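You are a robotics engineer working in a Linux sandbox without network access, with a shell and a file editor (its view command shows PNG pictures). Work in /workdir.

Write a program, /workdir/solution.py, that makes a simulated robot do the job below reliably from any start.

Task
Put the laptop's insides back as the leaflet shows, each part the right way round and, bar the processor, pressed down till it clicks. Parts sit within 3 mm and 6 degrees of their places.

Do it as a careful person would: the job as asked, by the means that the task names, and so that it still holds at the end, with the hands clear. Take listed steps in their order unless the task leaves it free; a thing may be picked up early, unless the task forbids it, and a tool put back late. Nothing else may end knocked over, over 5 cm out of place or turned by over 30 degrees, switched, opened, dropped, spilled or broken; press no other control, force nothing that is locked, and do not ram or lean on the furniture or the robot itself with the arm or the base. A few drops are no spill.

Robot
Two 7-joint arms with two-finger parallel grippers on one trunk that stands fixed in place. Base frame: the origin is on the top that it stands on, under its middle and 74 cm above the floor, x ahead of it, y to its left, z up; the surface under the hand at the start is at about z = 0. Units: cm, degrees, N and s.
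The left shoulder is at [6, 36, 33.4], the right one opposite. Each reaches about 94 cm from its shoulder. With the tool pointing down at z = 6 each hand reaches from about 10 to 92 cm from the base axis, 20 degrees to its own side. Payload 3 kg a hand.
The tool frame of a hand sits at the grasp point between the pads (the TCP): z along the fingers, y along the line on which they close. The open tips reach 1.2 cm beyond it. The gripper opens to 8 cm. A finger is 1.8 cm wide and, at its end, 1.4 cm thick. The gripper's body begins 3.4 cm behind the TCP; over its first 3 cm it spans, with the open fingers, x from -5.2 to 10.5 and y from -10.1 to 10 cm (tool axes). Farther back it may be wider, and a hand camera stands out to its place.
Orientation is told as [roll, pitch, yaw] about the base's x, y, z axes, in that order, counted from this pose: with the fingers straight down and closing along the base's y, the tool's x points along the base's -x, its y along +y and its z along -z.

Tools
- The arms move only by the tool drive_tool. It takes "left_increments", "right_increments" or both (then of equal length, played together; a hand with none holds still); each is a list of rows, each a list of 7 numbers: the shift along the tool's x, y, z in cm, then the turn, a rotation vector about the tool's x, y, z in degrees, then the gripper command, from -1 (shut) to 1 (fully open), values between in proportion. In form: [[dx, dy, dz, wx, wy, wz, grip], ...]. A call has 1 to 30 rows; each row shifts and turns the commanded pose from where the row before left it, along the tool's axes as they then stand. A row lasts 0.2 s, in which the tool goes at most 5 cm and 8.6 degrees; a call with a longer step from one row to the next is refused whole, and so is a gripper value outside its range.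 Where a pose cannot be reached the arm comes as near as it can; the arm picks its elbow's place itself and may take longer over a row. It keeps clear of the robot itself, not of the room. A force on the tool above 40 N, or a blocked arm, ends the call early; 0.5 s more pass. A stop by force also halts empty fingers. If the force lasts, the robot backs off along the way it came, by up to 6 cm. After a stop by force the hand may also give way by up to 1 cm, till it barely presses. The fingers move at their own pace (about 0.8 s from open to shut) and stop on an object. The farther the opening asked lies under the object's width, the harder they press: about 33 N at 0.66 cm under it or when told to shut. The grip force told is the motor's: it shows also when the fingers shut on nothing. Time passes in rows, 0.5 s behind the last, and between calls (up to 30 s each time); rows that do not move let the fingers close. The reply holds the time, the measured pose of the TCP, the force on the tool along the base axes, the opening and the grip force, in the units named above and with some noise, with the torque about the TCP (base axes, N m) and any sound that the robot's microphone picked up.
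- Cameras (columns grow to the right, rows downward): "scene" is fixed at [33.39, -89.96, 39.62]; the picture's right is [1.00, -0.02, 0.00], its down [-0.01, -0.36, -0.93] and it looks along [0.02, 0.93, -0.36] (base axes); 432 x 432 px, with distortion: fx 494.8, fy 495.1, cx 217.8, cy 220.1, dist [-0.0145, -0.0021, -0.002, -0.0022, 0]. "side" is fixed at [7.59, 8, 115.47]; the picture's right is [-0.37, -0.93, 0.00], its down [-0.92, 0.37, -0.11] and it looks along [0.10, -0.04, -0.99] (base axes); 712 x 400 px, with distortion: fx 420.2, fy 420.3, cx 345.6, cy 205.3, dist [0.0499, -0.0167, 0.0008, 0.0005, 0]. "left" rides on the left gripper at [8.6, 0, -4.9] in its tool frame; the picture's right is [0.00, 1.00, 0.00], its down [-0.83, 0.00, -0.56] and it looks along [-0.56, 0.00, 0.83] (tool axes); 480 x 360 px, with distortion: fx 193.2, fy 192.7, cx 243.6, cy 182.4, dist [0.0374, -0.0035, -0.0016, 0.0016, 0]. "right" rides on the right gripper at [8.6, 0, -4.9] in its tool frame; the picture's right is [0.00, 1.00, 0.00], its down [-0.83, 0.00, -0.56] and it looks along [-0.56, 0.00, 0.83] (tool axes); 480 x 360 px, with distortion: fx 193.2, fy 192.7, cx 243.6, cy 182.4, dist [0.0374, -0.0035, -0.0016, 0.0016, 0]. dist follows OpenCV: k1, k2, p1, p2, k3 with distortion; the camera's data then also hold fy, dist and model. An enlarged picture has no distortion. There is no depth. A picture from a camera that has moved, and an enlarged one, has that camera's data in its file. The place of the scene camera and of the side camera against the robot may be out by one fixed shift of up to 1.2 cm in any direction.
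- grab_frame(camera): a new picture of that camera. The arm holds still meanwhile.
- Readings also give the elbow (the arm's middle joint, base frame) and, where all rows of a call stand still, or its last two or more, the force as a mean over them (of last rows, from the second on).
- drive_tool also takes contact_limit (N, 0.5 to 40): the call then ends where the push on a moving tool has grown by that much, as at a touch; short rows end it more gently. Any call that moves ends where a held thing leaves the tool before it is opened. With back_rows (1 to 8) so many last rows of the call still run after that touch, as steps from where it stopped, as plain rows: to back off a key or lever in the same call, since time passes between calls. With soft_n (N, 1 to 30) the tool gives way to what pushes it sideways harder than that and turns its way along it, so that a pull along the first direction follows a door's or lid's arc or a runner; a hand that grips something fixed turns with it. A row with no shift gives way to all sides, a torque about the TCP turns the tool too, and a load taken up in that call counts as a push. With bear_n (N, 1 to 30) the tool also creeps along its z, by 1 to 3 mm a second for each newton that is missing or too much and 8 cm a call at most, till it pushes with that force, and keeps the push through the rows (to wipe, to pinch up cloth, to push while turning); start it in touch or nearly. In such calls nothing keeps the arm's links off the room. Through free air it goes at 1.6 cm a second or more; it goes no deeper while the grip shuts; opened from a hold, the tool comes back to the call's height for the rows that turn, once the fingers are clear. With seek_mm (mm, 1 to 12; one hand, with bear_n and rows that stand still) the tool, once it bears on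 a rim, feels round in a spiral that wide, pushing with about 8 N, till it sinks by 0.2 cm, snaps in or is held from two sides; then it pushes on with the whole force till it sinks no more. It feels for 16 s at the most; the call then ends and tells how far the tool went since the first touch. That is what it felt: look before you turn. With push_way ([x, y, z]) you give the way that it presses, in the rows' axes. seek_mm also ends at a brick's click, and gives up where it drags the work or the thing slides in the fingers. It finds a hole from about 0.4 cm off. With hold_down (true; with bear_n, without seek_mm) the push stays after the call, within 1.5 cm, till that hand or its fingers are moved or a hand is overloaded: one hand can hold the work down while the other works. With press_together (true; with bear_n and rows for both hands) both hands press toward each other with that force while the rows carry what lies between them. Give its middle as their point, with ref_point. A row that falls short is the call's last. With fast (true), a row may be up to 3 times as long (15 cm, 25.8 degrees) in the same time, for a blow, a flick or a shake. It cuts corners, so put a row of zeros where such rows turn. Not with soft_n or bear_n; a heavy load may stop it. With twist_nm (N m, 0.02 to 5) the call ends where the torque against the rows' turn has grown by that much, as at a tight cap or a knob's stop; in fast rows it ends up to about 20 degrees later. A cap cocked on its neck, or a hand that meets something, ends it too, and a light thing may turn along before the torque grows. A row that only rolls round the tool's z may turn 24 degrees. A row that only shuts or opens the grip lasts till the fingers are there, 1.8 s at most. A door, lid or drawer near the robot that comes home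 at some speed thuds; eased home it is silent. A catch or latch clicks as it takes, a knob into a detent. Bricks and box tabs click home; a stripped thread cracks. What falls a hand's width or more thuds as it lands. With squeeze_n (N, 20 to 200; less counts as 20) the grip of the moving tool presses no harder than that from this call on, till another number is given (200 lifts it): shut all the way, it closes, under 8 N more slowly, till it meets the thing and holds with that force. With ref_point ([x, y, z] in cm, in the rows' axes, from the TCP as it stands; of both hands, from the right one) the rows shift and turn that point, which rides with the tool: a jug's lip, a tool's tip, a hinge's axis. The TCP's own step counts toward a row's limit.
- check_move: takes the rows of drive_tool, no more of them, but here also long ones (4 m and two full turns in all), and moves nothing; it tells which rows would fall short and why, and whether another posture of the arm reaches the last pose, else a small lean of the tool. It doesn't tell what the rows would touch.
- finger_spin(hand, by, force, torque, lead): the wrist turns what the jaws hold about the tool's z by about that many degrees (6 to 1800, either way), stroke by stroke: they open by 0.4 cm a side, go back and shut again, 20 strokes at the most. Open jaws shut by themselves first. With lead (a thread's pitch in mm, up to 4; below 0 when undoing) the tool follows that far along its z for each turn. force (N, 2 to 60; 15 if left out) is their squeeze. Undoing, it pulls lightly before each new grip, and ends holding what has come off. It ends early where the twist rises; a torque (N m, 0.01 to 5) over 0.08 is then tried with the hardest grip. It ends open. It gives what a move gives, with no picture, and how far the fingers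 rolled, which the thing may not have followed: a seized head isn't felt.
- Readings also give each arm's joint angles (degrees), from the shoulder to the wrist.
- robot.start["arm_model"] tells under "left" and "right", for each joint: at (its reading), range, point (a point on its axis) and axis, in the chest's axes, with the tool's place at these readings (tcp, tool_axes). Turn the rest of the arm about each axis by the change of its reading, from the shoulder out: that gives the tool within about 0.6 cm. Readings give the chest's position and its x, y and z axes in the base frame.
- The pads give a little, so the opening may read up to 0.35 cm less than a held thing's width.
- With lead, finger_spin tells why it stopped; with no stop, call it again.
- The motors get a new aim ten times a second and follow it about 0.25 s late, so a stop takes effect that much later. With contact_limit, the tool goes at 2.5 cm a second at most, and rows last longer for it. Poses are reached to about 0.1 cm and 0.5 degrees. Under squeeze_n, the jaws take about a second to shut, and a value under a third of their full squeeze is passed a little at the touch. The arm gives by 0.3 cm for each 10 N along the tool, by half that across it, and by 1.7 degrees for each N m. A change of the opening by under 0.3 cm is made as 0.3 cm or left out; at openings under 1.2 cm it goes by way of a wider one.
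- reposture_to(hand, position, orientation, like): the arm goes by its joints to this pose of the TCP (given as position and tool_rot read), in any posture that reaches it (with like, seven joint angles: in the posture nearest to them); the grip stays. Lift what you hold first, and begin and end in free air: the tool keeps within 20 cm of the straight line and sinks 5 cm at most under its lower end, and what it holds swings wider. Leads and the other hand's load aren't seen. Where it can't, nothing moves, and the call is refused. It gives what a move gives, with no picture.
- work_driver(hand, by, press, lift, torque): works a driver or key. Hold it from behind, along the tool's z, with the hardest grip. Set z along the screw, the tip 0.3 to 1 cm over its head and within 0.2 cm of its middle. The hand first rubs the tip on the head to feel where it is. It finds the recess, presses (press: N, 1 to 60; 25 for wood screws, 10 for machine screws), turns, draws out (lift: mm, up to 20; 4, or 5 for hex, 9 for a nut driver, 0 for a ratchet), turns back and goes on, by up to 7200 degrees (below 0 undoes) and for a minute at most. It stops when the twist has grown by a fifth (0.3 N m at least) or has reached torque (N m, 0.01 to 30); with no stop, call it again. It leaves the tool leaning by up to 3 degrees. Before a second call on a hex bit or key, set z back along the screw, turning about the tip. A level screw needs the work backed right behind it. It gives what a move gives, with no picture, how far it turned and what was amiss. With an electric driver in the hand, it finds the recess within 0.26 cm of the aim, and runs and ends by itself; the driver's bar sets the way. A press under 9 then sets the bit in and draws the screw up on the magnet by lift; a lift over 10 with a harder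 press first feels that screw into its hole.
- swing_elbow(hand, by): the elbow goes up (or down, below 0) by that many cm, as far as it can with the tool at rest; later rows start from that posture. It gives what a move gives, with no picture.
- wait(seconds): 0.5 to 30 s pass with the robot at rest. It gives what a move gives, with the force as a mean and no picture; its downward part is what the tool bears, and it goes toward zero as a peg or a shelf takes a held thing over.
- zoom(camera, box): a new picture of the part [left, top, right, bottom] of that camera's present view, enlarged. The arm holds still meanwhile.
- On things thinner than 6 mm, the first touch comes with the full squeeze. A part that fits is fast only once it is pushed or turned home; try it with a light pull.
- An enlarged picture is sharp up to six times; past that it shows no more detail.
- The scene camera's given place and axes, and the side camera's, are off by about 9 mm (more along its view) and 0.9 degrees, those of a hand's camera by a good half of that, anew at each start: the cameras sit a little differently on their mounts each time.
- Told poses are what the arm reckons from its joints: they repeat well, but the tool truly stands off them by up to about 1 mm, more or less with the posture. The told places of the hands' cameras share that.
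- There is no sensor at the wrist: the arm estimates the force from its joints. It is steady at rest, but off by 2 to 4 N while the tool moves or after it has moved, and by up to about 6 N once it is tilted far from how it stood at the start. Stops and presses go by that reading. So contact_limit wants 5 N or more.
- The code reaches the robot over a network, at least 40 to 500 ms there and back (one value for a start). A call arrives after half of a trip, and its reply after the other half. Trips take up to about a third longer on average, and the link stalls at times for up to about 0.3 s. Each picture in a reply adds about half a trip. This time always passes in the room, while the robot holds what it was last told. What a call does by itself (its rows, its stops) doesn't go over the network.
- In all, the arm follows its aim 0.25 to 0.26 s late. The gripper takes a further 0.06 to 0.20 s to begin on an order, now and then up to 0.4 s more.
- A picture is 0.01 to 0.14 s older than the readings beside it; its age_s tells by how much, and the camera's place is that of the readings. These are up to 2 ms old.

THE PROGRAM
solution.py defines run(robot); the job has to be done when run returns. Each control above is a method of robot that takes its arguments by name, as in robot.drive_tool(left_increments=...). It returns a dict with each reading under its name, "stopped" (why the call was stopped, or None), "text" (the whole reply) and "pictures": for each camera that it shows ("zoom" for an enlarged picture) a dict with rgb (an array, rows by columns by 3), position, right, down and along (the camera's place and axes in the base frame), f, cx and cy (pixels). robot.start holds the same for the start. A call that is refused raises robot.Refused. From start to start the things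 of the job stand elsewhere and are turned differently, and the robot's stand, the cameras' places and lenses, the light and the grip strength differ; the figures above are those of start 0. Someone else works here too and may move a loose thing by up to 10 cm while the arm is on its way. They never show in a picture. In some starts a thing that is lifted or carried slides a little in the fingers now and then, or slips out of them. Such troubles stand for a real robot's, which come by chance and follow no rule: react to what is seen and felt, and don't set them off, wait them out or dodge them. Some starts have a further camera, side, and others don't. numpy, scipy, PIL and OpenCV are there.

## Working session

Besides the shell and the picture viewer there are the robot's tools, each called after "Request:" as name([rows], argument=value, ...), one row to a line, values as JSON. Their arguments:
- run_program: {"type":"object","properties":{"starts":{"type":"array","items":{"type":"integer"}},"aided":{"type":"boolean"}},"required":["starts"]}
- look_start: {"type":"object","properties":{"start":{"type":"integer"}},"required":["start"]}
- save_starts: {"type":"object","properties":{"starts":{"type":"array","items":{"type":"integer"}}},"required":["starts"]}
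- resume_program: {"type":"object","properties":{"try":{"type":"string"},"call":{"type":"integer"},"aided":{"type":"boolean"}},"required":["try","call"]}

Start 0 reads:
time_s: 0.0
left_position: [50.23, 28.53, 24.85]
left_tool_rot: [0.0, 0.0, 0.0]
left_force: [0.0, 0.0, 0.0]
left_moment: [0.0, 0.0, 0.0]
left_grip_width: 8.0
left_finger_force: 0.0
left_joint angles: [5.2, -10.3, 4.4, 143.7, 1.1, 46.5, 8.8]
left_elbow: [8.39, 35.09, 66.0]
right_position: [56.1, -6.97, 25.52]
right_tool_rot: [-0.1, 0.0, 0.1]
right_force: [0.0, 0.0, 0.0]
right_moment: [0.0, 0.0, 0.0]
right_grip_width: 8.0
right_finger_force: 0.1
right_joint angles: [26.0, 10.1, 4.3, 117.4, -1.0, 52.6, 30.7]
right_elbow: [17.99, -29.5, 63.1]
chest position: [0.01, -0.0, 33.4]
chest axes: [[1.0, 0.0, 0.0], [0.0, 1.0, 0.0], [0.0, 0.0, 1.0]]
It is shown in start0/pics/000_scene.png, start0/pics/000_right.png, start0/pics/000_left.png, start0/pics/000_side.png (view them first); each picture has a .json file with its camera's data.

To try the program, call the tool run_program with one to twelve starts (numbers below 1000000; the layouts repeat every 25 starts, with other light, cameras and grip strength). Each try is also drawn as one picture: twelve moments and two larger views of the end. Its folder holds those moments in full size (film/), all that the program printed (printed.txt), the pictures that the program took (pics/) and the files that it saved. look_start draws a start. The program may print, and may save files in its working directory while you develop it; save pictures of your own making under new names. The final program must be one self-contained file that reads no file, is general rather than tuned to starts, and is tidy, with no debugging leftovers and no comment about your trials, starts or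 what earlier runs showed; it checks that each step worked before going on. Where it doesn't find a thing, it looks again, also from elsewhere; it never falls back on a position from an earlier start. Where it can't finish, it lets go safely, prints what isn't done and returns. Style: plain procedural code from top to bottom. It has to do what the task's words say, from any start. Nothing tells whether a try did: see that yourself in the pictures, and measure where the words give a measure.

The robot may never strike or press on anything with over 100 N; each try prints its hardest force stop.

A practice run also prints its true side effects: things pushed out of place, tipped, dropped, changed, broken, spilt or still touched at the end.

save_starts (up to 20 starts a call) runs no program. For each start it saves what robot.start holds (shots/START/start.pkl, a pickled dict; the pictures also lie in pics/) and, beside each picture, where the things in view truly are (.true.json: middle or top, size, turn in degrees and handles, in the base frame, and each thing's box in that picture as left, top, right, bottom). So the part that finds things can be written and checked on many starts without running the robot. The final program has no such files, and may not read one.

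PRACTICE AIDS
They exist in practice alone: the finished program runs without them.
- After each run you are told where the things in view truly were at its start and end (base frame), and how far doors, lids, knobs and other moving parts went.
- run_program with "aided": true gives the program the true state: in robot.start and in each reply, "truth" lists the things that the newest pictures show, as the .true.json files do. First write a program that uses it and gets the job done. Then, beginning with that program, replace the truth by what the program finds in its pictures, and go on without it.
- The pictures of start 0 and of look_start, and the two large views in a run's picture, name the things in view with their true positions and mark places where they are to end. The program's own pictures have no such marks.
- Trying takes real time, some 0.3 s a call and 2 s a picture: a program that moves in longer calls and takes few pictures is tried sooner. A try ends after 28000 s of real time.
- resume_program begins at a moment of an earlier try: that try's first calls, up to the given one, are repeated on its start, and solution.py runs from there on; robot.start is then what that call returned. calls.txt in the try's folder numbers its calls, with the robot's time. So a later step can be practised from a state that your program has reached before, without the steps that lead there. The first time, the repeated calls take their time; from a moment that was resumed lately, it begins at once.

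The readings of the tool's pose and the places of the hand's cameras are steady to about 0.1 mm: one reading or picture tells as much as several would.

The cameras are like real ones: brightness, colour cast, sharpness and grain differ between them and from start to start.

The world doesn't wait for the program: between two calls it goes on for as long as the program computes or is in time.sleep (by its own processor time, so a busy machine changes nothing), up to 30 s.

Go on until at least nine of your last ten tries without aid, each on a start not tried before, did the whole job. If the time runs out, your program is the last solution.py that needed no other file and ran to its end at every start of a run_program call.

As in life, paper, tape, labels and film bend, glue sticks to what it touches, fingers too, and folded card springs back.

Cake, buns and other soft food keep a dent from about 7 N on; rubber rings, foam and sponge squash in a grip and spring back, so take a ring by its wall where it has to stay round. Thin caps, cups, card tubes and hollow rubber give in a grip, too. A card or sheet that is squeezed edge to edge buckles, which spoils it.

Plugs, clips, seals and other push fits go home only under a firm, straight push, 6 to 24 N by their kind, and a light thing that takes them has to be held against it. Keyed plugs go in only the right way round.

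```bash
cd /workdir; ls -laR . | head -50; cat start0/pics/*.json; nproc; python3 -c "import cv2, numpy, scipy; print(cv2.__version__, numpy.__version__, scipy.__version__)"
```

```text
.:
total 16
drwxr-xr-x  4 agent agent 4096 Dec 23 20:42 .
drwxr-xr-x 22 root  root  4096 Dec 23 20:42 ..
drwxr-xr-x  2 agent agent 4096 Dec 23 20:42 pics
drwxr-xr-x  3 agent agent 4096 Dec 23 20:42 start0

./pics:
total 8
drwxr-xr-x 2 agent agent 4096 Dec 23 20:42 .
drwxr-xr-x 4 agent agent 4096 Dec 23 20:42 ..

./start0:
total 12
drwxr-xr-x 3 agent agent 4096 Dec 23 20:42 .
drwxr-xr-x 4 agent agent 4096 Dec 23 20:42 ..
drwxr-xr-x 2 agent agent 4096 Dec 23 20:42 pics

./start0/pics:
total 1188
drwxr-xr-x 2 agent agent   4096 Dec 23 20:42 .
drwxr-xr-x 3 agent agent   4096 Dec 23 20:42 ..
-rw-r--r-- 1 agent agent    271 Jan  1  1970 000_left.json
-rw-r--r-- 1 agent agent 252352 Jan  1  1970 000_left.png
-rw-r--r-- 1 agent agent    273 Jan  1  1970 000_right.json
-rw-r--r-- 1 agent agent 241329 Jan  1  1970 000_right.png
-rw-r--r-- 1 agent agent    274 Jan  1  1970 000_scene.json
-rw-r--r-- 1 agent agent 313997 Jan  1  1970 000_scene.png
-rw-r--r-- 1 agent agent    270 Jan  1  1970 000_side.json
-rw-r--r-- 1 agent agent 379114 Jan  1  1970 000_side.png
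{"position": [41.6, 28.56, 29.69], "right": [-0.0009, 1.0, -0.001], "down": [0.8267, 0.0013, 0.5627], "along": [0.5627, -0.0004, -0.8267], "f": 193.2, "cx": 243.6, "cy": 182.4, "fy": 192.7, "dist": [0.0374, -0.0035, -0.0016, 0.0016, 0], "model": "radial", "age_s": 0.042}{"position": [47.51, -7.02, 30.51], "right": [-0.0027, 1.0, -0.0019], "down": [0.8274, 0.0033, 0.5615], "along": [0.5615, -0.0001, -0.8274], "f": 193.2, "cx": 243.6, "cy": 182.4, "fy": 192.7, "dist": [0.0374, -0.0035, -0.0016, 0.0016, 0], "model": "radial", "age_s": 0.025}{"position": [33.39, -89.96, 39.62], "right": [0.9997, -0.0236, 0.0], "down": [-0.0086, -0.3623, -0.932], "along": [0.022, 0.9318, -0.3624], "f": 494.8, "cx": 217.8, "cy": 220.1, "fy": 495.1, "dist": [-0.0145, -0.0021, -0.002, -0.0022, 0], "model": "radial", "age_s": 0.035}{"position": [7.59, 8.0, 115.47], "right": [-0.3676, -0.93, 0.0], "down": [-0.9248, 0.3656, -0.1051], "along": [0.0977, -0.0386, -0.9945], "f": 420.2, "cx": 345.6, "cy": 205.3, "fy": 420.3, "dist": [0.0499, -0.0167, 0.0008, 0.0005, 0], "model": "radial", "age_s": 0.026}2
4.12.0 2.3.5 1.16.1
```

View /workdir/start0/pics/000_scene.png

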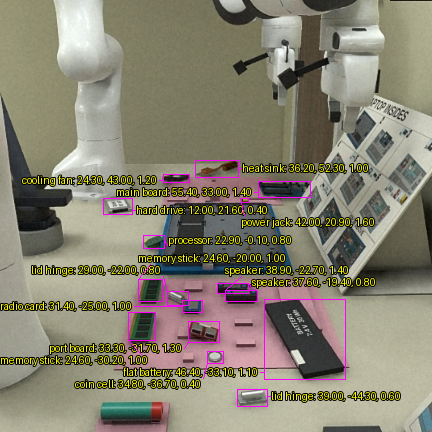

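View /workdir/start0/pics/000_right.png

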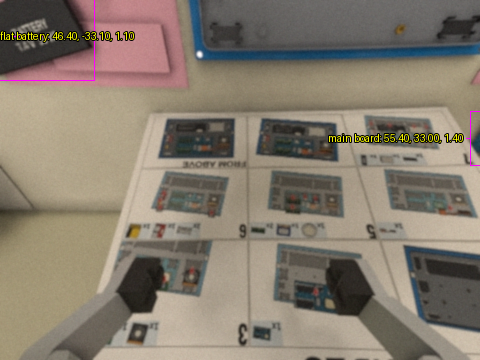

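View /workdir/start0/pics/000_left.png

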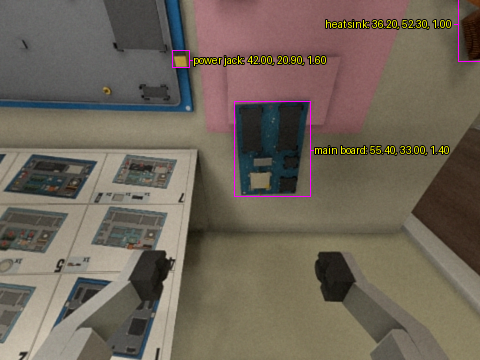

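View /workdir/start0/pics/000_side.png

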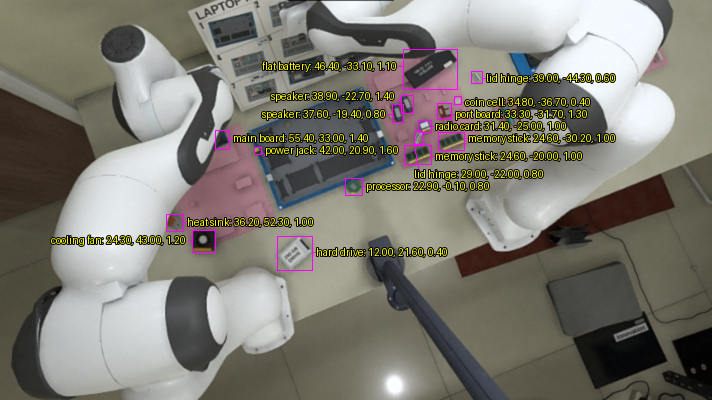

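Request:
save_starts(starts=[0,1,2,3,4,5,6,7,8,9,10,11,12])

```text
shots/0: start.pkl, pics/000_scene.true.json, pics/000_right.true.json, pics/000_left.true.json, pics/000_side.true.json
shots/1: start.pkl, pics/000_scene.true.json, pics/000_right.true.json, pics/000_left.true.json, pics/000_side.true.json
shots/2: start.pkl, pics/000_scene.true.json, pics/000_right.true.json, pics/000_left.true.json, pics/000_side.true.json
shots/3: start.pkl, pics/000_scene.true.json, pics/000_right.true.json, pics/000_left.true.json, pics/000_side.true.json
shots/4: start.pkl, pics/000_scene.true.json, pics/000_right.true.json, pics/000_left.true.json, pics/000_side.true.json
shots/5: start.pkl, pics/000_scene.true.json, pics/000_right.true.json, pics/000_left.true.json, pics/000_side.true.json
shots/6: start.pkl, pics/000_scene.true.json, pics/000_right.true.json, pics/000_left.true.json, pics/000_side.true.json
shots/7: start.pkl, pics/000_scene.true.json, pics/000_right.true.json, pics/000_left.true.json, pics/000_side.true.json
shots/8: start.pkl, pics/000_scene.true.json, pics/000_right.true.json, pics/000_left.true.json, pics/000_side.true.json
shots/9: start.pkl, pics/000_scene.true.json, pics/000_right.true.json, pics/000_left.true.json, pics/000_side.true.json
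shots/10: start.pkl, pics/000_scene.true.json, pics/000_right.true.json, pics/000_left.true.json, pics/000_side.true.json
shots/11: start.pkl, pics/000_scene.true.json, pics/000_right.true.json, pics/000_left.true.json, pics/000_side.true.json
shots/12: start.pkl, pics/000_scene.true.json, pics/000_right.true.json, pics/000_left.true.json, pics/000_side.true.json
```

Request:
look_start(start=1)

```text
time_s: 0.0
left_position: [59.1, 18.69, 34.43]
left_tool_rot: [0.0, 0.0, 0.0]
left_force: [0.0, 0.0, 0.0]
left_moment: [0.0, 0.0, 0.0]
left_grip_width: 8.0
left_finger_force: 0.0
left_joint angles: [13.3, 1.4, 4.8, 115.0, -0.1, 63.6, 18.2]
left_elbow: [14.59, 33.3, 64.81]
right_position: [54.2, -21.08, 32.21]
right_tool_rot: [0.0, 0.0, -0.1]
right_force: [0.0, 0.0, 0.0]
right_moment: [0.0, 0.0, 0.0]
right_grip_width: 8.0
right_finger_force: 0.1
right_joint angles: [11.5, -6.8, 5.5, 127.9, 0.8, 58.8, 16.7]
right_elbow: [10.21, -34.29, 65.83]
chest position: [-0.01, -0.01, 33.4]
chest axes: [[1.0, 0.0004, 0.0], [-0.0004, 1.0, 0.0], [0.0, 0.0, 1.0]]
pictures: runs/002_start1/pics/000_scene.png, runs/002_start1/pics/000_right.png, runs/002_start1/pics/000_left.png, runs/002_start1/pics/000_side.png
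```

```bash
cd /workdir; for f in shots/0/pics/*.true.json; do echo $f; cat $f; echo; done; python3 -c "
import pickle
d=pickle.load(open('shots/0/start.pkl','rb'))
for k,v in d.items():
    if k!='pictures': print(k, v)
    else: print({c:list(p.keys()) for c,p in v.items()})
"
```

```text
shots/0/pics/000_left.true.json
{"time_s": 0.0, "things": [{"name": "processor", "centre": [22.9, -0.1, 0.8], "size": [3.5, 3.5, 0.4], "yaw": -69.0, "tilt": 15, "foot_top_z": [0.0, 1.6]}, {"name": "main board", "centre": [55.4, 33.0, 1.4], "size": [17.0, 10.5, 1.8], "yaw": -177.0, "tilt": 3, "foot_top_z": [0.0, 2.8], "box": [234, 101, 310, 196]}, {"name": "cooling fan", "centre": [24.3, 43.0, 1.2], "size": [5.6, 5.6, 1.1], "yaw": 67.0, "tilt": 7, "foot_top_z": [0.2, 2.2]}, {"name": "hard drive", "centre": [12.0, 21.6, 0.4], "size": [7.8, 5.4, 0.8], "yaw": -71.0, "tilt": 0, "foot_top_z": [0.0, 0.8]}, {"name": "flat battery", "centre": [46.4, -33.1, 1.1], "size": [15.0, 5.4, 0.9], "yaw": 103.0, "tilt": 5, "foot_top_z": [0.0, 2.2]}, {"name": "speaker", "centre": [37.6, -19.4, 0.8], "size": [1.8, 4.8, 1.1], "yaw": -97.0, "tilt": 0, "foot_top_z": [0.2, 1.3]}, {"name": "speaker", "centre": [38.9, -22.7, 1.4], "size": [1.8, 4.8, 1.1], "yaw": -90.0, "tilt": 0, "foot_top_z": [0.8, 1.9]}, {"name": "lid hinge", "centre": [29.0, -22.0, 0.8], "size": [3.2, 1.4, 1.2], "yaw": 137.0, "tilt": 0, "foot_top_z": [0.2, 1.5]}, {"name": "lid hinge", "centre": [39.0, -44.3, 0.6], "size": [3.2, 1.4, 1.2], "yaw": -171.0, "tilt": 0, "foot_top_z": [0.0, 1.3]}, {"name": "power jack", "centre": [42.0, 20.9, 1.6], "size": [1.6, 1.4, 1.2], "yaw": -178.0, "tilt": 0, "foot_top_z": [1.0, 2.2], "box": [172, 50, 189, 67]}, {"name": "port board", "centre": [33.3, -31.7, 1.3], "size": [2.8, 4.0, 1.0], "yaw": -97.0, "tilt":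 15, "foot_top_z": [0.2, 2.3]}, {"name": "memory stick", "centre": [24.6, -20.0, 1.0], "size": [6.8, 3.0, 0.4], "yaw": -90.0, "tilt": 0, "foot_top_z": [0.8, 1.2]}, {"name": "memory stick", "centre": [24.6, -30.2, 1.0], "size": [6.8, 3.0, 0.4], "yaw": -90.0, "tilt": 0, "foot_top_z": [0.8, 1.2]}, {"name": "radio card", "centre": [31.4, -25.0, 1.0], "size": [3.0, 2.7, 0.4], "yaw": -90.0, "tilt": 0, "foot_top_z": [0.8, 1.2]}, {"name": "coin cell", "centre": [34.8, -36.7, 0.4], "size": [2.0, 2.0, 0.3], "yaw": -94.0, "tilt": 0, "foot_top_z": [0.2, 0.5]}, {"name": "heat sink", "centre": [36.2, 52.3, 1.0], "size": [14.5, 3.0, 2.4], "yaw": -142.0, "tilt": 6, "foot_top_z": [-1.0, 2.9], "box": [458, -9, 500, 61]}]}
shots/0/pics/000_right.true.json
{"time_s": 0.0, "things": [{"name": "processor", "centre": [22.9, -0.1, 0.8], "size": [3.5, 3.5, 0.4], "yaw": -69.0, "tilt": 15, "foot_top_z": [0.0, 1.6]}, {"name": "main board", "centre": [55.4, 33.0, 1.4], "size": [17.0, 10.5, 1.8], "yaw": -177.0, "tilt": 3, "foot_top_z": [0.0, 2.8], "box": [470, 111, 496, 165]}, {"name": "cooling fan", "centre": [24.3, 43.0, 1.2], "size": [5.6, 5.6, 1.1], "yaw": 67.0, "tilt": 7, "foot_top_z": [0.2, 2.2]}, {"name": "hard drive", "centre": [12.0, 21.6, 0.4], "size": [7.8, 5.4, 0.8], "yaw": -71.0, "tilt": 0, "foot_top_z": [0.0, 0.8]}, {"name": "flat battery", "centre": [46.4, -33.1, 1.1], "size": [15.0, 5.4, 0.9], "yaw": 103.0, "tilt": 5, "foot_top_z": [0.0, 2.2], "box": [-10, -8, 94, 80]}, {"name": "speaker", "centre": [37.6, -19.4, 0.8], "size": [1.8, 4.8, 1.1], "yaw": -97.0, "tilt": 0, "foot_top_z": [0.2, 1.3]}, {"name": "speaker", "centre": [38.9, -22.7, 1.4], "size": [1.8, 4.8, 1.1], "yaw": -90.0, "tilt": 0, "foot_top_z": [0.8, 1.9]}, {"name": "lid hinge", "centre": [29.0, -22.0, 0.8], "size": [3.2,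 1.4, 1.2], "yaw": 137.0, "tilt": 0, "foot_top_z": [0.2, 1.5]}, {"name": "lid hinge", "centre": [39.0, -44.3, 0.6], "size": [3.2, 1.4, 1.2], "yaw": -171.0, "tilt": 0, "foot_top_z": [0.0, 1.3]}, {"name": "power jack", "centre": [42.0, 20.9, 1.6], "size": [1.6, 1.4, 1.2], "yaw": -178.0, "tilt": 0, "foot_top_z": [1.0, 2.2]}, {"name": "port board", "centre": [33.3, -31.7, 1.3], "size": [2.8, 4.0, 1.0], "yaw": -97.0, "tilt": 15, "foot_top_z": [0.2, 2.3]}, {"name": "memory stick", "centre": [24.6, -20.0, 1.0], "size": [6.8, 3.0, 0.4], "yaw": -90.0, "tilt": 0, "foot_top_z": [0.8, 1.2]}, {"name": "memory stick", "centre": [24.6, -30.2, 1.0], "size": [6.8, 3.0, 0.4], "yaw": -90.0, "tilt": 0, "foot_top_z": [0.8, 1.2]}, {"name": "radio card", "centre": [31.4, -25.0, 1.0], "size": [3.0, 2.7, 0.4], "yaw": -90.0, "tilt": 0, "foot_top_z": [0.8, 1.2]}, {"name": "coin cell", "centre": [34.8, -36.7, 0.4], "size": [2.0, 2.0, 0.3], "yaw": -94.0, "tilt": 0, "foot_top_z": [0.2, 0.5]}, {"name": "heat sink", "centre": [36.2, 52.3, 1.0], "size": [14.5, 3.0, 2.4], "yaw": -142.0, "tilt": 6, "foot_top_z": [-1.0, 2.9]}]}
shots/0/pics/000_scene.true.json
{"time_s": 0.0, "things": [{"name": "processor", "centre": [22.9, -0.1, 0.8], "size": [3.5, 3.5, 0.4], "yaw": -69.0, "tilt": 15, "foot_top_z": [0.0, 1.6], "box": [143, 235, 164, 248]}, {"name": "main board", "centre": [55.4, 33.0, 1.4], "size": [17.0, 10.5, 1.8], "yaw": -177.0, "tilt": 3, "foot_top_z": [0.0, 2.8], "box": [258, 181, 310, 197]}, {"name": "cooling fan", "centre": [24.3, 43.0, 1.2], "size": [5.6, 5.6, 1.1], "yaw": 67.0, "tilt": 7, "foot_top_z": [0.2, 2.2], "box": [163, 174, 189, 182]}, {"name": "hard drive", "centre": [12.0, 21.6, 0.4], "size": [7.8, 5.4, 0.8], "yaw": -71.0, "tilt": 0, "foot_top_z": [0.0, 0.8], "box": [103, 198, 132, 214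]}, {"name": "flat battery", "centre": [46.4, -33.1, 1.1], "size": [15.0, 5.4, 0.9], "yaw": 103.0, "tilt": 5, "foot_top_z": [0.0, 2.2], "box": [264, 299, 345, 379]}, {"name": "speaker", "centre": [37.6, -19.4, 0.8], "size": [1.8, 4.8, 1.1], "yaw": -97.0, "tilt": 0, "foot_top_z": [0.2, 1.3], "box": [217, 283, 248, 293]}, {"name": "speaker", "centre": [38.9, -22.7, 1.4], "size": [1.8, 4.8, 1.1], "yaw": -90.0, "tilt": 0, "foot_top_z": [0.8, 1.9], "box": [225, 290, 257, 301]}, {"name": "lid hinge", "centre": [29.0, -22.0, 0.8], "size": [3.2, 1.4, 1.2], "yaw": 137.0, "tilt": 0, "foot_top_z": [0.2, 1.5], "box": [167, 291, 188, 305]}, {"name": "lid hinge", "centre": [39.0, -44.3, 0.6], "size": [3.2, 1.4, 1.2], "yaw": -171.0, "tilt": 0, "foot_top_z": [0.0, 1.3], "box": [237, 389, 267, 406]}, {"name": "power jack", "centre": [42.0, 20.9, 1.6], "size": [1.6, 1.4, 1.2], "yaw": -178.0, "tilt": 0, "foot_top_z": [1.0, 2.2], "box": [241, 198, 248, 202]}, {"name": "port board", "centre": [33.3, -31.7, 1.3], "size": [2.8, 4.0, 1.0], "yaw": -97.0, "tilt": 15, "foot_top_z": [0.2, 2.3], "box": [188, 321, 219, 342]}, {"name": "memory stick", "centre": [24.6, -20.0, 1.0], "size": [6.8, 3.0, 0.4], "yaw": -90.0, "tilt": 0, "foot_top_z": [0.8, 1.2], "box": [138, 279, 162, 301]}, {"name": "memory stick", "centre": [24.6, -30.2, 1.0], "size": [6.8, 3.0, 0.4], "yaw": -90.0, "tilt": 0, "foot_top_z": [0.8, 1.2], "box": [128, 312, 155, 340]}, {"name": "radio card", "centre": [31.4, -25.0, 1.0], "size": [3.0, 2.7, 0.4], "yaw": -90.0, "tilt": 0, "foot_top_z": [0.8, 1.2], "box": [182, 300, 202, 312]}, {"name": "coin cell", "centre": [34.8, -36.7, 0.4], "size": [2.0, 2.0, 0.3], "yaw": -94.0, "tilt": 0, "foot_top_z": [0.2, 0.5], "box": [207, 351, 223, 363]}, {"name": "heat sink", "centre": [36.2, 52.3, 1.0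], "size": [14.5, 3.0, 2.4], "yaw": -142.0, "tilt": 6, "foot_top_z": [-1.0, 2.9], "box": [195, 160, 238, 177]}]}
shots/0/pics/000_side.true.json
{"time_s": 0.0, "things": [{"name": "processor", "centre": [22.9, -0.1, 0.8], "size": [3.5, 3.5, 0.4], "yaw": -69.0, "tilt": 15, "foot_top_z": [0.0, 1.6], "box": [345, 178, 362, 195]}, {"name": "main board", "centre": [55.4, 33.0, 1.4], "size": [17.0, 10.5, 1.8], "yaw": -177.0, "tilt": 3, "foot_top_z": [0.0, 2.8], "box": [215, 130, 229, 149]}, {"name": "cooling fan", "centre": [24.3, 43.0, 1.2], "size": [5.6, 5.6, 1.1], "yaw": 67.0, "tilt": 7, "foot_top_z": [0.2, 2.2], "box": [192, 230, 215, 252]}, {"name": "hard drive", "centre": [12.0, 21.6, 0.4], "size": [7.8, 5.4, 0.8], "yaw": -71.0, "tilt": 0, "foot_top_z": [0.0, 0.8], "box": [277, 236, 312, 270]}, {"name": "flat battery", "centre": [46.4, -33.1, 1.1], "size": [15.0, 5.4, 0.9], "yaw": 103.0, "tilt": 5, "foot_top_z": [0.0, 2.2], "box": [403, 49, 457, 89]}, {"name": "speaker", "centre": [37.6, -19.4, 0.8], "size": [1.8, 4.8, 1.1], "yaw": -97.0, "tilt": 0, "foot_top_z": [0.2, 1.3], "box": [392, 104, 403, 122]}, {"name": "speaker", "centre": [38.9, -22.7, 1.4], "size": [1.8, 4.8, 1.1], "yaw": -90.0, "tilt": 0, "foot_top_z": [0.8, 1.9], "box": [401, 95, 413, 113]}, {"name": "lid hinge", "centre": [29.0, -22.0, 0.8], "size": [3.2, 1.4, 1.2], "yaw": 137.0, "tilt": 0, "foot_top_z": [0.2, 1.5], "box": [414, 131, 422, 144]}, {"name": "lid hinge", "centre": [39.0, -44.3, 0.6], "size": [3.2, 1.4, 1.2], "yaw": -171.0, "tilt": 0, "foot_top_z": [0.0, 1.3], "box": [471, 71, 482, 83]}, {"name": "power jack", "centre": [42.0, 20.9, 1.6], "size": [1.6, 1.4, 1.2], "yaw": -178.0, "tilt": 0, "foot_top_z": [1.0, 2.2], "box": [254, 147, 261, 154]}, {"name": "port board", "centre": [33.3, -31.7, 1.3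], "size": [2.8, 4.0, 1.0], "yaw": -97.0, "tilt": 15, "foot_top_z": [0.2, 2.3], "box": [437, 103, 451, 119]}, {"name": "memory stick", "centre": [24.6, -20.0, 1.0], "size": [6.8, 3.0, 0.4], "yaw": -90.0, "tilt": 0, "foot_top_z": [0.8, 1.2], "box": [404, 145, 431, 164]}, {"name": "memory stick", "centre": [24.6, -30.2, 1.0], "size": [6.8, 3.0, 0.4], "yaw": -90.0, "tilt": 0, "foot_top_z": [0.8, 1.2], "box": [438, 132, 464, 150]}, {"name": "radio card", "centre": [31.4, -25.0, 1.0], "size": [3.0, 2.7, 0.4], "yaw": -90.0, "tilt": 0, "foot_top_z": [0.8, 1.2], "box": [418, 120, 431, 132]}, {"name": "coin cell", "centre": [34.8, -36.7, 0.4], "size": [2.0, 2.0, 0.3], "yaw": -94.0, "tilt": 0, "foot_top_z": [0.2, 0.5], "box": [454, 96, 461, 104]}, {"name": "heat sink", "centre": [36.2, 52.3, 1.0], "size": [14.5, 3.0, 2.4], "yaw": -142.0, "tilt": 6, "foot_top_z": [-1.0, 2.9], "box": [166, 214, 183, 231]}]}
stopped None
text time_s: 0.0
left_position: [50.23, 28.53, 24.85]
left_tool_rot: [0.0, 0.0, 0.0]
left_force: [0.0, 0.0, 0.0]
left_moment: [0.0, 0.0, 0.0]
left_grip_width: 8.0
left_finger_force: 0.0
left_joint angles: [5.2, -10.3, 4.4, 143.7, 1.1, 46.5, 8.8]
left_elbow: [8.39, 35.09, 66.0]
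right_position: [56.1, -6.97, 25.52]
right_tool_rot: [-0.1, 0.0, 0.1]
right_force: [0.0, 0.0, 0.0]
right_moment: [0.0, 0.0, 0.0]
right_grip_width: 8.0
right_finger_force: 0.1
right_joint angles: [26.0, 10.1, 4.3, 117.4, -1.0, 52.6, 30.7]
right_elbow: [17.99, -29.5, 63.1]
chest position: [0.01, -0.0, 33.4]
chest axes: [[1.0, 0.0, 0.0], [0.0, 1.0, 0.0], [0.0, 0.0, 1.0]]
time_s 0.0
left_position [50.23, 28.53, 24.85]
left_tool_rot [0.0, 0.0, 0.0]
left_force [0.0, 0.0, 0.0]
left_moment [0.0, 0.0, 0.0]
left_grip_width 8.0
left_finger_force 0.0
left_joint angles [5.2, -10.3, 4.4, 143.7, 1.1, 46.5, 8.8]
left_elbow [8.39, 35.09, 66.0]
right_position [56.1, -6.97, 25.52]
right_tool_rot [-0.1, 0.0, 0.1]
right_force [0.0, 0.0, 0.0]
right_moment [0.0, 0.0, 0.0]
right_grip_width 8.0
right_finger_force 0.1
right_joint angles [26.0, 10.1, 4.3, 117.4, -1.0, 52.6, 30.7]
right_elbow [17.99, -29.5, 63.1]
chest position [0.01, -0.0, 33.4]
chest axes [[1.0, 0.0, 0.0], [0.0, 1.0, 0.0], [0.0, 0.0, 1.0]]
{'scene': ['position', 'right', 'down', 'along', 'f', 'cx', 'cy', 'fy', 'dist', 'model', 'age_s', 'rgb'], 'right': ['position', 'right', 'down', 'along', 'f', 'cx', 'cy', 'fy', 'dist', 'model', 'age_s', 'rgb'], 'left': ['position', 'right', 'down', 'along', 'f', 'cx', 'cy', 'fy', 'dist', 'model', 'age_s', 'rgb'], 'side': ['position', 'right', 'down', 'along', 'f', 'cx', 'cy', 'fy', 'dist', 'model', 'age_s', 'rgb']}
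arm_model {'left': {'at': [5.19, -10.27, 4.41, 143.69, 1.09, 46.54, 8.79], 'range': [[-164.0, 164.0], [-99.0, 99.0], [-164.0, 164.0], [6.0, 174.0], [-164.0, 164.0], [-33.0, 179.0], [-209.0, 119.0]], 'point': [[6.0, 36.0, 0.0], [6.0, 36.0, 0.0], [0.39, 36.51, 31.1], [8.39, 35.15, 32.56], [41.53, 29.87, 12.15], [41.53, 29.87, 12.15], [50.23, 28.52, 1.45]], 'axis': [[0.0, 0.0, -1.0], [0.0905, 0.9959, 0.0], [0.1776, -0.0161, -0.984], [0.1655, 0.9861, 0.0137], [-0.7176, 0.1109, 0.6876], [0.1526, 0.9883, -0.0001], [-0.0003, 0.0001, 1.0]], 'slides': [False, False, False, False, False, False, False], 'tcp': [50.23, 28.52, -8.55], 'tool_axes': [[-1.0, -0.0003, -0.0003], [-0.0003, 1.0, -0.0001], [0.0003, -0.0001, -1.0]]}, 'right': {'at': [25.96, 10.08, 4.28, 117.45, -0.99, 52.57, 30.66], 'range': [[-164.0, 164.0], [-99.0, 99.0], [-164.0, 164.0], [6.0, 174.0], [-164.0, 164.0], [-33.0, 179.0], [-209.0, 119.0]], 'point': [[6.0, -36.0, 0.0], [6.0, -36.0, 0.0], [10.97, -33.58, 31.12], [17.99, -29.48, 29.68], [48.55, -11.45, 12.85], [48.55, -11.45, 12.85], [56.11, -6.96, 2.13]], 'axis': [[0.0, 0.0, 1.0], [-0.4377, 0.8991, 0.0], [0.1574, 0.0766, 0.9846], [-0.5026, 0.8644, 0.0131], [0.6818, 0.4057, -0.6087], [-0.5117, 0.8592, -0.0006], [-0.0007, -0.0011, -1.0]], 'slides': [False, False, False, False, False, False, False], 'tcp': [56.1, -6.97, -7.87], 'tool_axes': [[-1.0, -0.002, 0.0008], [-0.002, 1.0, -0.0011], [-0.0007, -0.0011, -1.0]]}}
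```

View /workdir/runs/002_start1/pics/000_scene.png

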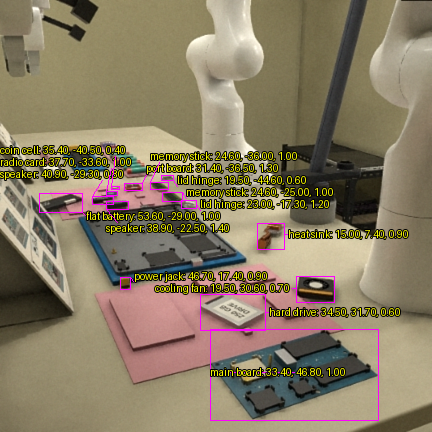

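View /workdir/runs/002_start1/pics/000_side.png

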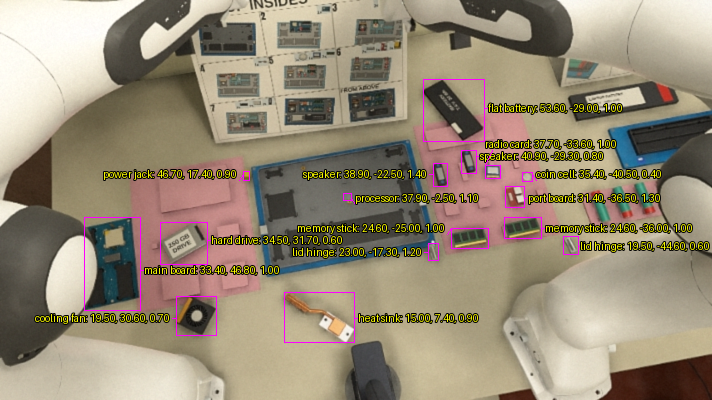

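```bash
cd /workdir; mkdir -p v; cat > v/montage.py <<'E'
import sys, cv2, numpy as np
def montage(files, out, cols=2, scale=1.0, labels=None):
    ims=[cv2.imread(f) if isinstance(f,str) else f for f in files]
    ims=[cv2.resize(i,None,fx=scale,fy=scale,interpolation=cv2.INTER_CUBIC if scale>1 else cv2.INTER_AREA) for i in ims]
    h=max(i.shape[0] for i in ims); w=max(i.shape[1] for i in ims)
    rows=(len(ims)+cols-1)//cols
    M=np.zeros((rows*h,cols*w,3),np.uint8)
    for k,i in enumerate(ims):
        if labels: cv2.putText(i,str(labels[k]),(3,14),0,0.5,(0,255,255),1)
        r,c=divmod(k,cols); M[r*h:r*h+i.shape[0],c*w:c*w+i.shape[1]]=i
    cv2.imwrite(out,M)
if __name__=='__main__':
    montage(sys.argv[4:],sys.argv[1],int(sys.argv[2]),float(sys.argv[3]),labels=[f.split('/')[-1][:-4] for f in sys.argv[4:]])
E
python3 v/montage.py v/m1.png 2 1.3 shots/{1,2,3,4,5,6}/pics/000_side.png
python3 v/montage.py v/m2.png 2 1.3 shots/{7,8,9,10,11,12}/pics/000_side.png
python3 - <<'E'
import json
for s in range(13):
    d=json.load(open(f'/workdir/shots/{s}/pics/000_scene.true.json'))
    print(s, '; '.join(f"{t['name']} {t['centre']} y{t['yaw']:.0f} t{t['tilt']}" for t in d['things']))
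E
```

```text
0 processor [22.9, -0.1, 0.8] y-69 t15; main board [55.4, 33.0, 1.4] y-177 t3; cooling fan [24.3, 43.0, 1.2] y67 t7; hard drive [12.0, 21.6, 0.4] y-71 t0; flat battery [46.4, -33.1, 1.1] y103 t5; speaker [37.6, -19.4, 0.8] y-97 t0; speaker [38.9, -22.7, 1.4] y-90 t0; lid hinge [29.0, -22.0, 0.8] y137 t0; lid hinge [39.0, -44.3, 0.6] y-171 t0; power jack [42.0, 20.9, 1.6] y-178 t0; port board [33.3, -31.7, 1.3] y-97 t15; memory stick [24.6, -20.0, 1.0] y-90 t0; memory stick [24.6, -30.2, 1.0] y-90 t0; radio card [31.4, -25.0, 1.0] y-90 t0; coin cell [34.8, -36.7, 0.4] y-94 t0; heat sink [36.2, 52.3, 1.0] y-142 t6
1 processor [37.9, -2.5, 1.1] y0 t0; main board [33.4, 46.8, 1.0] y-178 t1; cooling fan [19.5, 30.6, 0.7] y-35 t2; hard drive [34.5, 31.7, 0.6] y-69 t0; flat battery [53.6, -29.0, 1.0] y21 t4; speaker [38.9, -22.5, 1.4] y-90 t0; speaker [40.9, -29.3, 0.8] y-90 t0; lid hinge [23.0, -17.3, 1.2] y7 t21; lid hinge [19.5, -44.6, 0.6] y-171 t0; power jack [46.7, 17.4, 0.9] y85 t73; port board [31.4, -36.5, 1.3] y-90 t0; memory stick [24.6, -25.0, 1.0] y-90 t0; memory stick [24.6, -36.0, 1.0] y-88 t0; radio card [37.7, -33.6, 1.0] y-104 t0; coin cell [35.4, -40.5, 0.4] y-88 t0; heat sink [15.0, 7.4, 0.9] y-133 t7
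2 processor [42.4, -31.4, 1.0] y97 t1; main board [46.9, 18.1, 1.7] y108 t0; cooling fan [17.5, -25.0, 0.6] y-175 t0; hard drive [12.7, -6.2, 0.4] y-62 t0; flat battery [50.2, -40.8, 1.2] y92 t14; speaker [38.9, -37.5, 1.4] y-90 t0; speaker [40.7, -46.5, 0.8] y-100 t0; lid hinge [14.8, -57.2, 0.6] y-54 t0; lid hinge [25.3, -56.8, 0.8] y-152 t0; power jack [19.4, -0.9, 0.6] y-92 t0; port board [40.3, -54.6, 1.3] y-105 t20; memory stick [24.6, -40.0, 1.0] y-90 t0; memory stick [24.6, -50.2, 1.0] y-90 t0; radio card [31.5, -43.6, 0.9] y-95 t21; coin cell [33.1, -55.2, 0.4] y-83 t0; heat sink [19.0, 28.7, 0.9] y11 t7
3 processor [41.5, -10.5, 1.1] y5 t0; main board [50.6, 16.9, 1.7] y14 t5; cooling fan [16.9, -20.4, 0.6] y120 t0; hard drive [20.4, -6.9, 0.9] y-59 t7; flat battery [51.0, -51.1, 1.0] y-88 t11; speaker [38.9, -37.5, 1.4] y-90 t0; speaker [39.7, -42.6, 1.4] y-86 t0; lid hinge [43.8, -49.8, 1.2] y166 t12; lid hinge [17.6, -50.1, 0.6] y-137 t0; power jack [17.1, 16.2, 0.6] y-128 t0; port board [30.6, -51.5, 1.3] y-89 t0; memory stick [24.6, -40.0, 1.0] y-90 t0; memory stick [24.6, -50.2, 1.0] y-90 t0; radio card [38.1, -49.0, 1.0] y-106 t0; coin cell [31.6, -56.2, 0.9] y-84 t37; heat sink [16.2, 5.9, 0.9] y-54 t7
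4 processor [25.6, -20.7, 1.1] y-116 t1; main board [51.0, 31.4, 1.6] y-96 t7; cooling fan [21.2, -12.4, 1.1] y64 t8; hard drive [22.2, 27.0, 1.0] y29 t8; flat battery [52.7, -42.3, 1.0] y-59 t5; speaker [38.9, -27.5, 1.4] y-90 t0; speaker [38.8, -34.5, 0.8] y-92 t0; lid hinge [47.9, -29.9, 1.4] y10 t0; lid hinge [32.3, -30.0, 1.3] y-157 t25; power jack [30.3, 17.8, 0.8] y-32 t0; port board [31.4, -41.5, 1.3] y-90 t0; memory stick [24.6, -30.0, 1.0] y-90 t0; memory stick [24.6, -40.2, 1.0] y-90 t0; radio card [31.4, -35.0, 1.0] y-90 t0; coin cell [35.9, -47.3, 0.4] y-72 t0; heat sink [14.7, 1.7, 0.9] y57 t7
5 processor [34.4, -19.4, 1.1] y171 t0; main board [45.9, 23.5, 1.7] y-90 t0; cooling fan [38.2, 36.9, 0.7] y86 t4; hard drive [27.9, 36.4, 0.6] y63 t0; flat battery [53.6, -40.1, 0.9] y98 t9; speaker [40.5, -29.2, 0.8] y-91 t0; speaker [38.9, -32.7, 1.4] y-90 t0; lid hinge [35.0, -51.6, 0.6] y-10 t0; lid hinge [7.7, -23.7, 0.6] y24 t0; power jack [54.8, 22.2, 0.6] y-36 t0; port board [37.9, -39.1, 1.3] y-106 t0; memory stick [24.6, -30.0, 1.0] y-90 t0; memory stick [24.6, -40.2, 1.0] y-90 t0; radio card [31.3, -35.1, 1.0] y-98 t0; coin cell [41.4, -47.2, 0.4] y-83 t0; heat sink [20.0, 5.2, 1.4] y-73 t90
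6 processor [22.6, -23.1, 0.8] y-50 t14; main board [48.7, 16.3, 1.7] y134 t0; cooling fan [24.4, 16.1, 1.4] y175 t0; hard drive [14.2, -17.3, 0.4] y-109 t0; flat battery [58.6, -46.7, 0.5] y96 t0; speaker [37.3, -39.2, 1.0] y-86 t20; speaker [38.9, -42.7, 1.4] y-90 t0; lid hinge [50.8, -20.9, 0.6] y28 t0; lid hinge [8.9, -51.3, 0.6] y-13 t0; power jack [25.1, 23.2, 0.8] y85 t0; port board [31.4, -51.5, 1.3] y-90 t0; memory stick [24.6, -40.0, 1.0] y-90 t0; memory stick [24.6, -50.2, 1.0] y-90 t0; radio card [37.7, -49.1, 1.0] y-115 t0; coin cell [28.1, -57.0, 0.4] y-92 t0; heat sink [16.8, 6.9, 1.1] y16 t3
7 processor [53.1, -38.4, 0.3] y-61 t3; main board [45.9, 23.5, 1.7] y-90 t0; cooling fan [20.3, 18.8, 1.0] y148 t7; hard drive [9.6, 21.2, 0.4] y20 t0; flat battery [41.8, -53.8, 0.5] y-166 t0; speaker [38.9, -27.5, 1.4] y-90 t0; speaker [39.8, -34.4, 0.8] y-96 t0; lid hinge [18.7, -17.5, 0.6] y128 t0; lid hinge [49.8, -37.5, 1.4] y87 t0; power jack [61.4, 25.1, 0.6] y32 t0; port board [31.4, -41.5, 1.3] y-90 t0; memory stick [24.6, -30.0, 1.0] y-90 t0; memory stick [24.6, -40.2, 1.0] y-90 t0; radio card [31.7, -35.1, 1.0] y-95 t0; coin cell [32.9, -46.8, 0.7] y-85 t21; heat sink [35.1, 21.7, 1.4] y-90 t0
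8 processor [34.5, -11.6, 1.1] y153 t0; main board [55.4, 32.3, 1.4] y122 t3; cooling fan [18.1, 6.5, 0.6] y-82 t0; hard drive [20.3, 29.0, 0.9] y62 t6; flat battery [47.4, -29.0, 1.3] y-90 t0; speaker [38.9, -22.5, 1.4] y-90 t0; speaker [38.9, -26.3, 1.1] y-96 t20; lid hinge [23.2, -14.5, 1.2] y156 t21; lid hinge [58.5, -36.2, 0.6] y-117 t0; power jack [49.5, 16.7, 0.6] y-178 t0; port board [38.6, -32.0, 0.7] y-90 t0; memory stick [24.5, -25.3, 1.0] y-90 t0; memory stick [24.7, -34.8, 1.0] y-92 t0; radio card [31.4, -30.0, 1.0] y-90 t0; coin cell [36.5, -41.8, 0.4] y-97 t0; heat sink [40.5, 30.1, 1.2] y84 t4
9 processor [41.8, 11.4, 1.1] y-125 t0; main board [45.9, 33.5, 1.7] y-90 t0; cooling fan [21.8, 34.6, 1.1] y158 t9; hard drive [44.1, 52.3, 0.4] y-131 t0; flat battery [51.2, -36.0, 0.7] y-118 t0; speaker [40.0, -18.9, 1.1] y-90 t24; speaker [38.9, -22.7, 1.4] y-90 t0; lid hinge [41.0, -46.2, 0.6] y-173 t0; lid hinge [34.5, -15.0, 0.8] y-92 t0; power jack [31.1, 51.0, 0.6] y-22 t0; port board [36.2, -30.1, 1.0] y-75 t10; memory stick [24.6, -20.0, 1.0] y-90 t0; memory stick [24.6, -30.2, 1.0] y-90 t0; radio card [31.4, -25.0, 1.0] y-90 t0; coin cell [27.7, -37.1, 0.4] y-108 t0; heat sink [26.4, 14.0, 1.3] y-11 t0
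10 processor [18.0, -5.1, 0.2] y148 t0; main board [47.8, 42.8, 1.5] y11 t5; cooling fan [15.6, 19.6, 0.6] y45 t0; hard drive [30.8, 35.1, 1.0] y103 t6; flat battery [52.6, -29.2, 1.0] y-74 t6; speaker [39.3, -19.1, 1.1] y-84 t23; speaker [40.4, -22.7, 1.4] y-91 t0; lid hinge [3.0, -12.5, 0.6] y122 t0; lid hinge [28.8, -14.7, 1.2] y81 t16; power jack [31.3, 22.4, 0.9] y82 t75; port board [31.4, -31.5, 1.3] y-90 t0; memory stick [24.6, -20.0, 1.0] y-90 t0; memory stick [24.6, -30.2, 1.0] y-90 t0; radio card [31.5, -23.9, 1.0] y-92 t0; coin cell [39.6, -36.0, 0.4] y-105 t0; heat sink [18.0, 6.7, 1.2] y8 t1
11 processor [50.6, -18.6, 0.2] y-99 t0; main board [45.7, 21.0, 1.7] y-176 t6; cooling fan [17.9, -5.8, 0.6] y26 t0; hard drive [20.3, 13.8, 0.5] y95 t2; flat battery [52.3, -55.4, 0.6] y84 t3; speaker [38.2, -39.2, 1.0] y-87 t21; speaker [36.8, -47.2, 1.0] y-97 t20; lid hinge [24.5, -59.2, 0.8] y-83 t6; lid hinge [10.8, -51.5, 0.6] y-145 t0; power jack [31.5, 21.2, 0.8] y56 t0; port board [37.6, -53.9, 1.3] y-107 t15; memory stick [24.6, -40.0, 1.0] y-90 t0; memory stick [24.6, -50.2, 1.0] y-90 t0; radio card [31.4, -45.0, 1.0] y-90 t0; coin cell [31.4, -57.0, 1.0] y-90 t0; heat sink [22.3, 31.7, 0.9] y164 t7
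12 processor [29.9, -13.5, 1.1] y58 t4; main board [46.7, 28.3, 2.2] y96 t3; cooling fan [26.4, 39.9, 1.4] y-158 t0; hard drive [40.1, 54.5, 0.4] y-30 t0; flat battery [53.8, -21.8, 1.0] y-174 t4; speaker [38.9, -17.5, 1.4] y-90 t0; speaker [39.2, -22.8, 1.4] y-90 t0; lid hinge [15.2, -11.6, 0.6] y-23 t0; lid hinge [16.2, -5.4, 0.6] y21 t0; power jack [35.7, 39.3, 0.8] y-109 t0; port board [38.1, -29.5, 1.3] y-112 t19; memory stick [24.6, -20.0, 1.0] y-90 t0; memory stick [24.6, -28.6, 1.0] y-88 t0; radio card [31.4, -25.0, 1.0] y-90 t0; coin cell [25.5, -36.8, 0.4] y-90 t0; heat sink [18.1, 12.5, 1.2] y-38 t1
```

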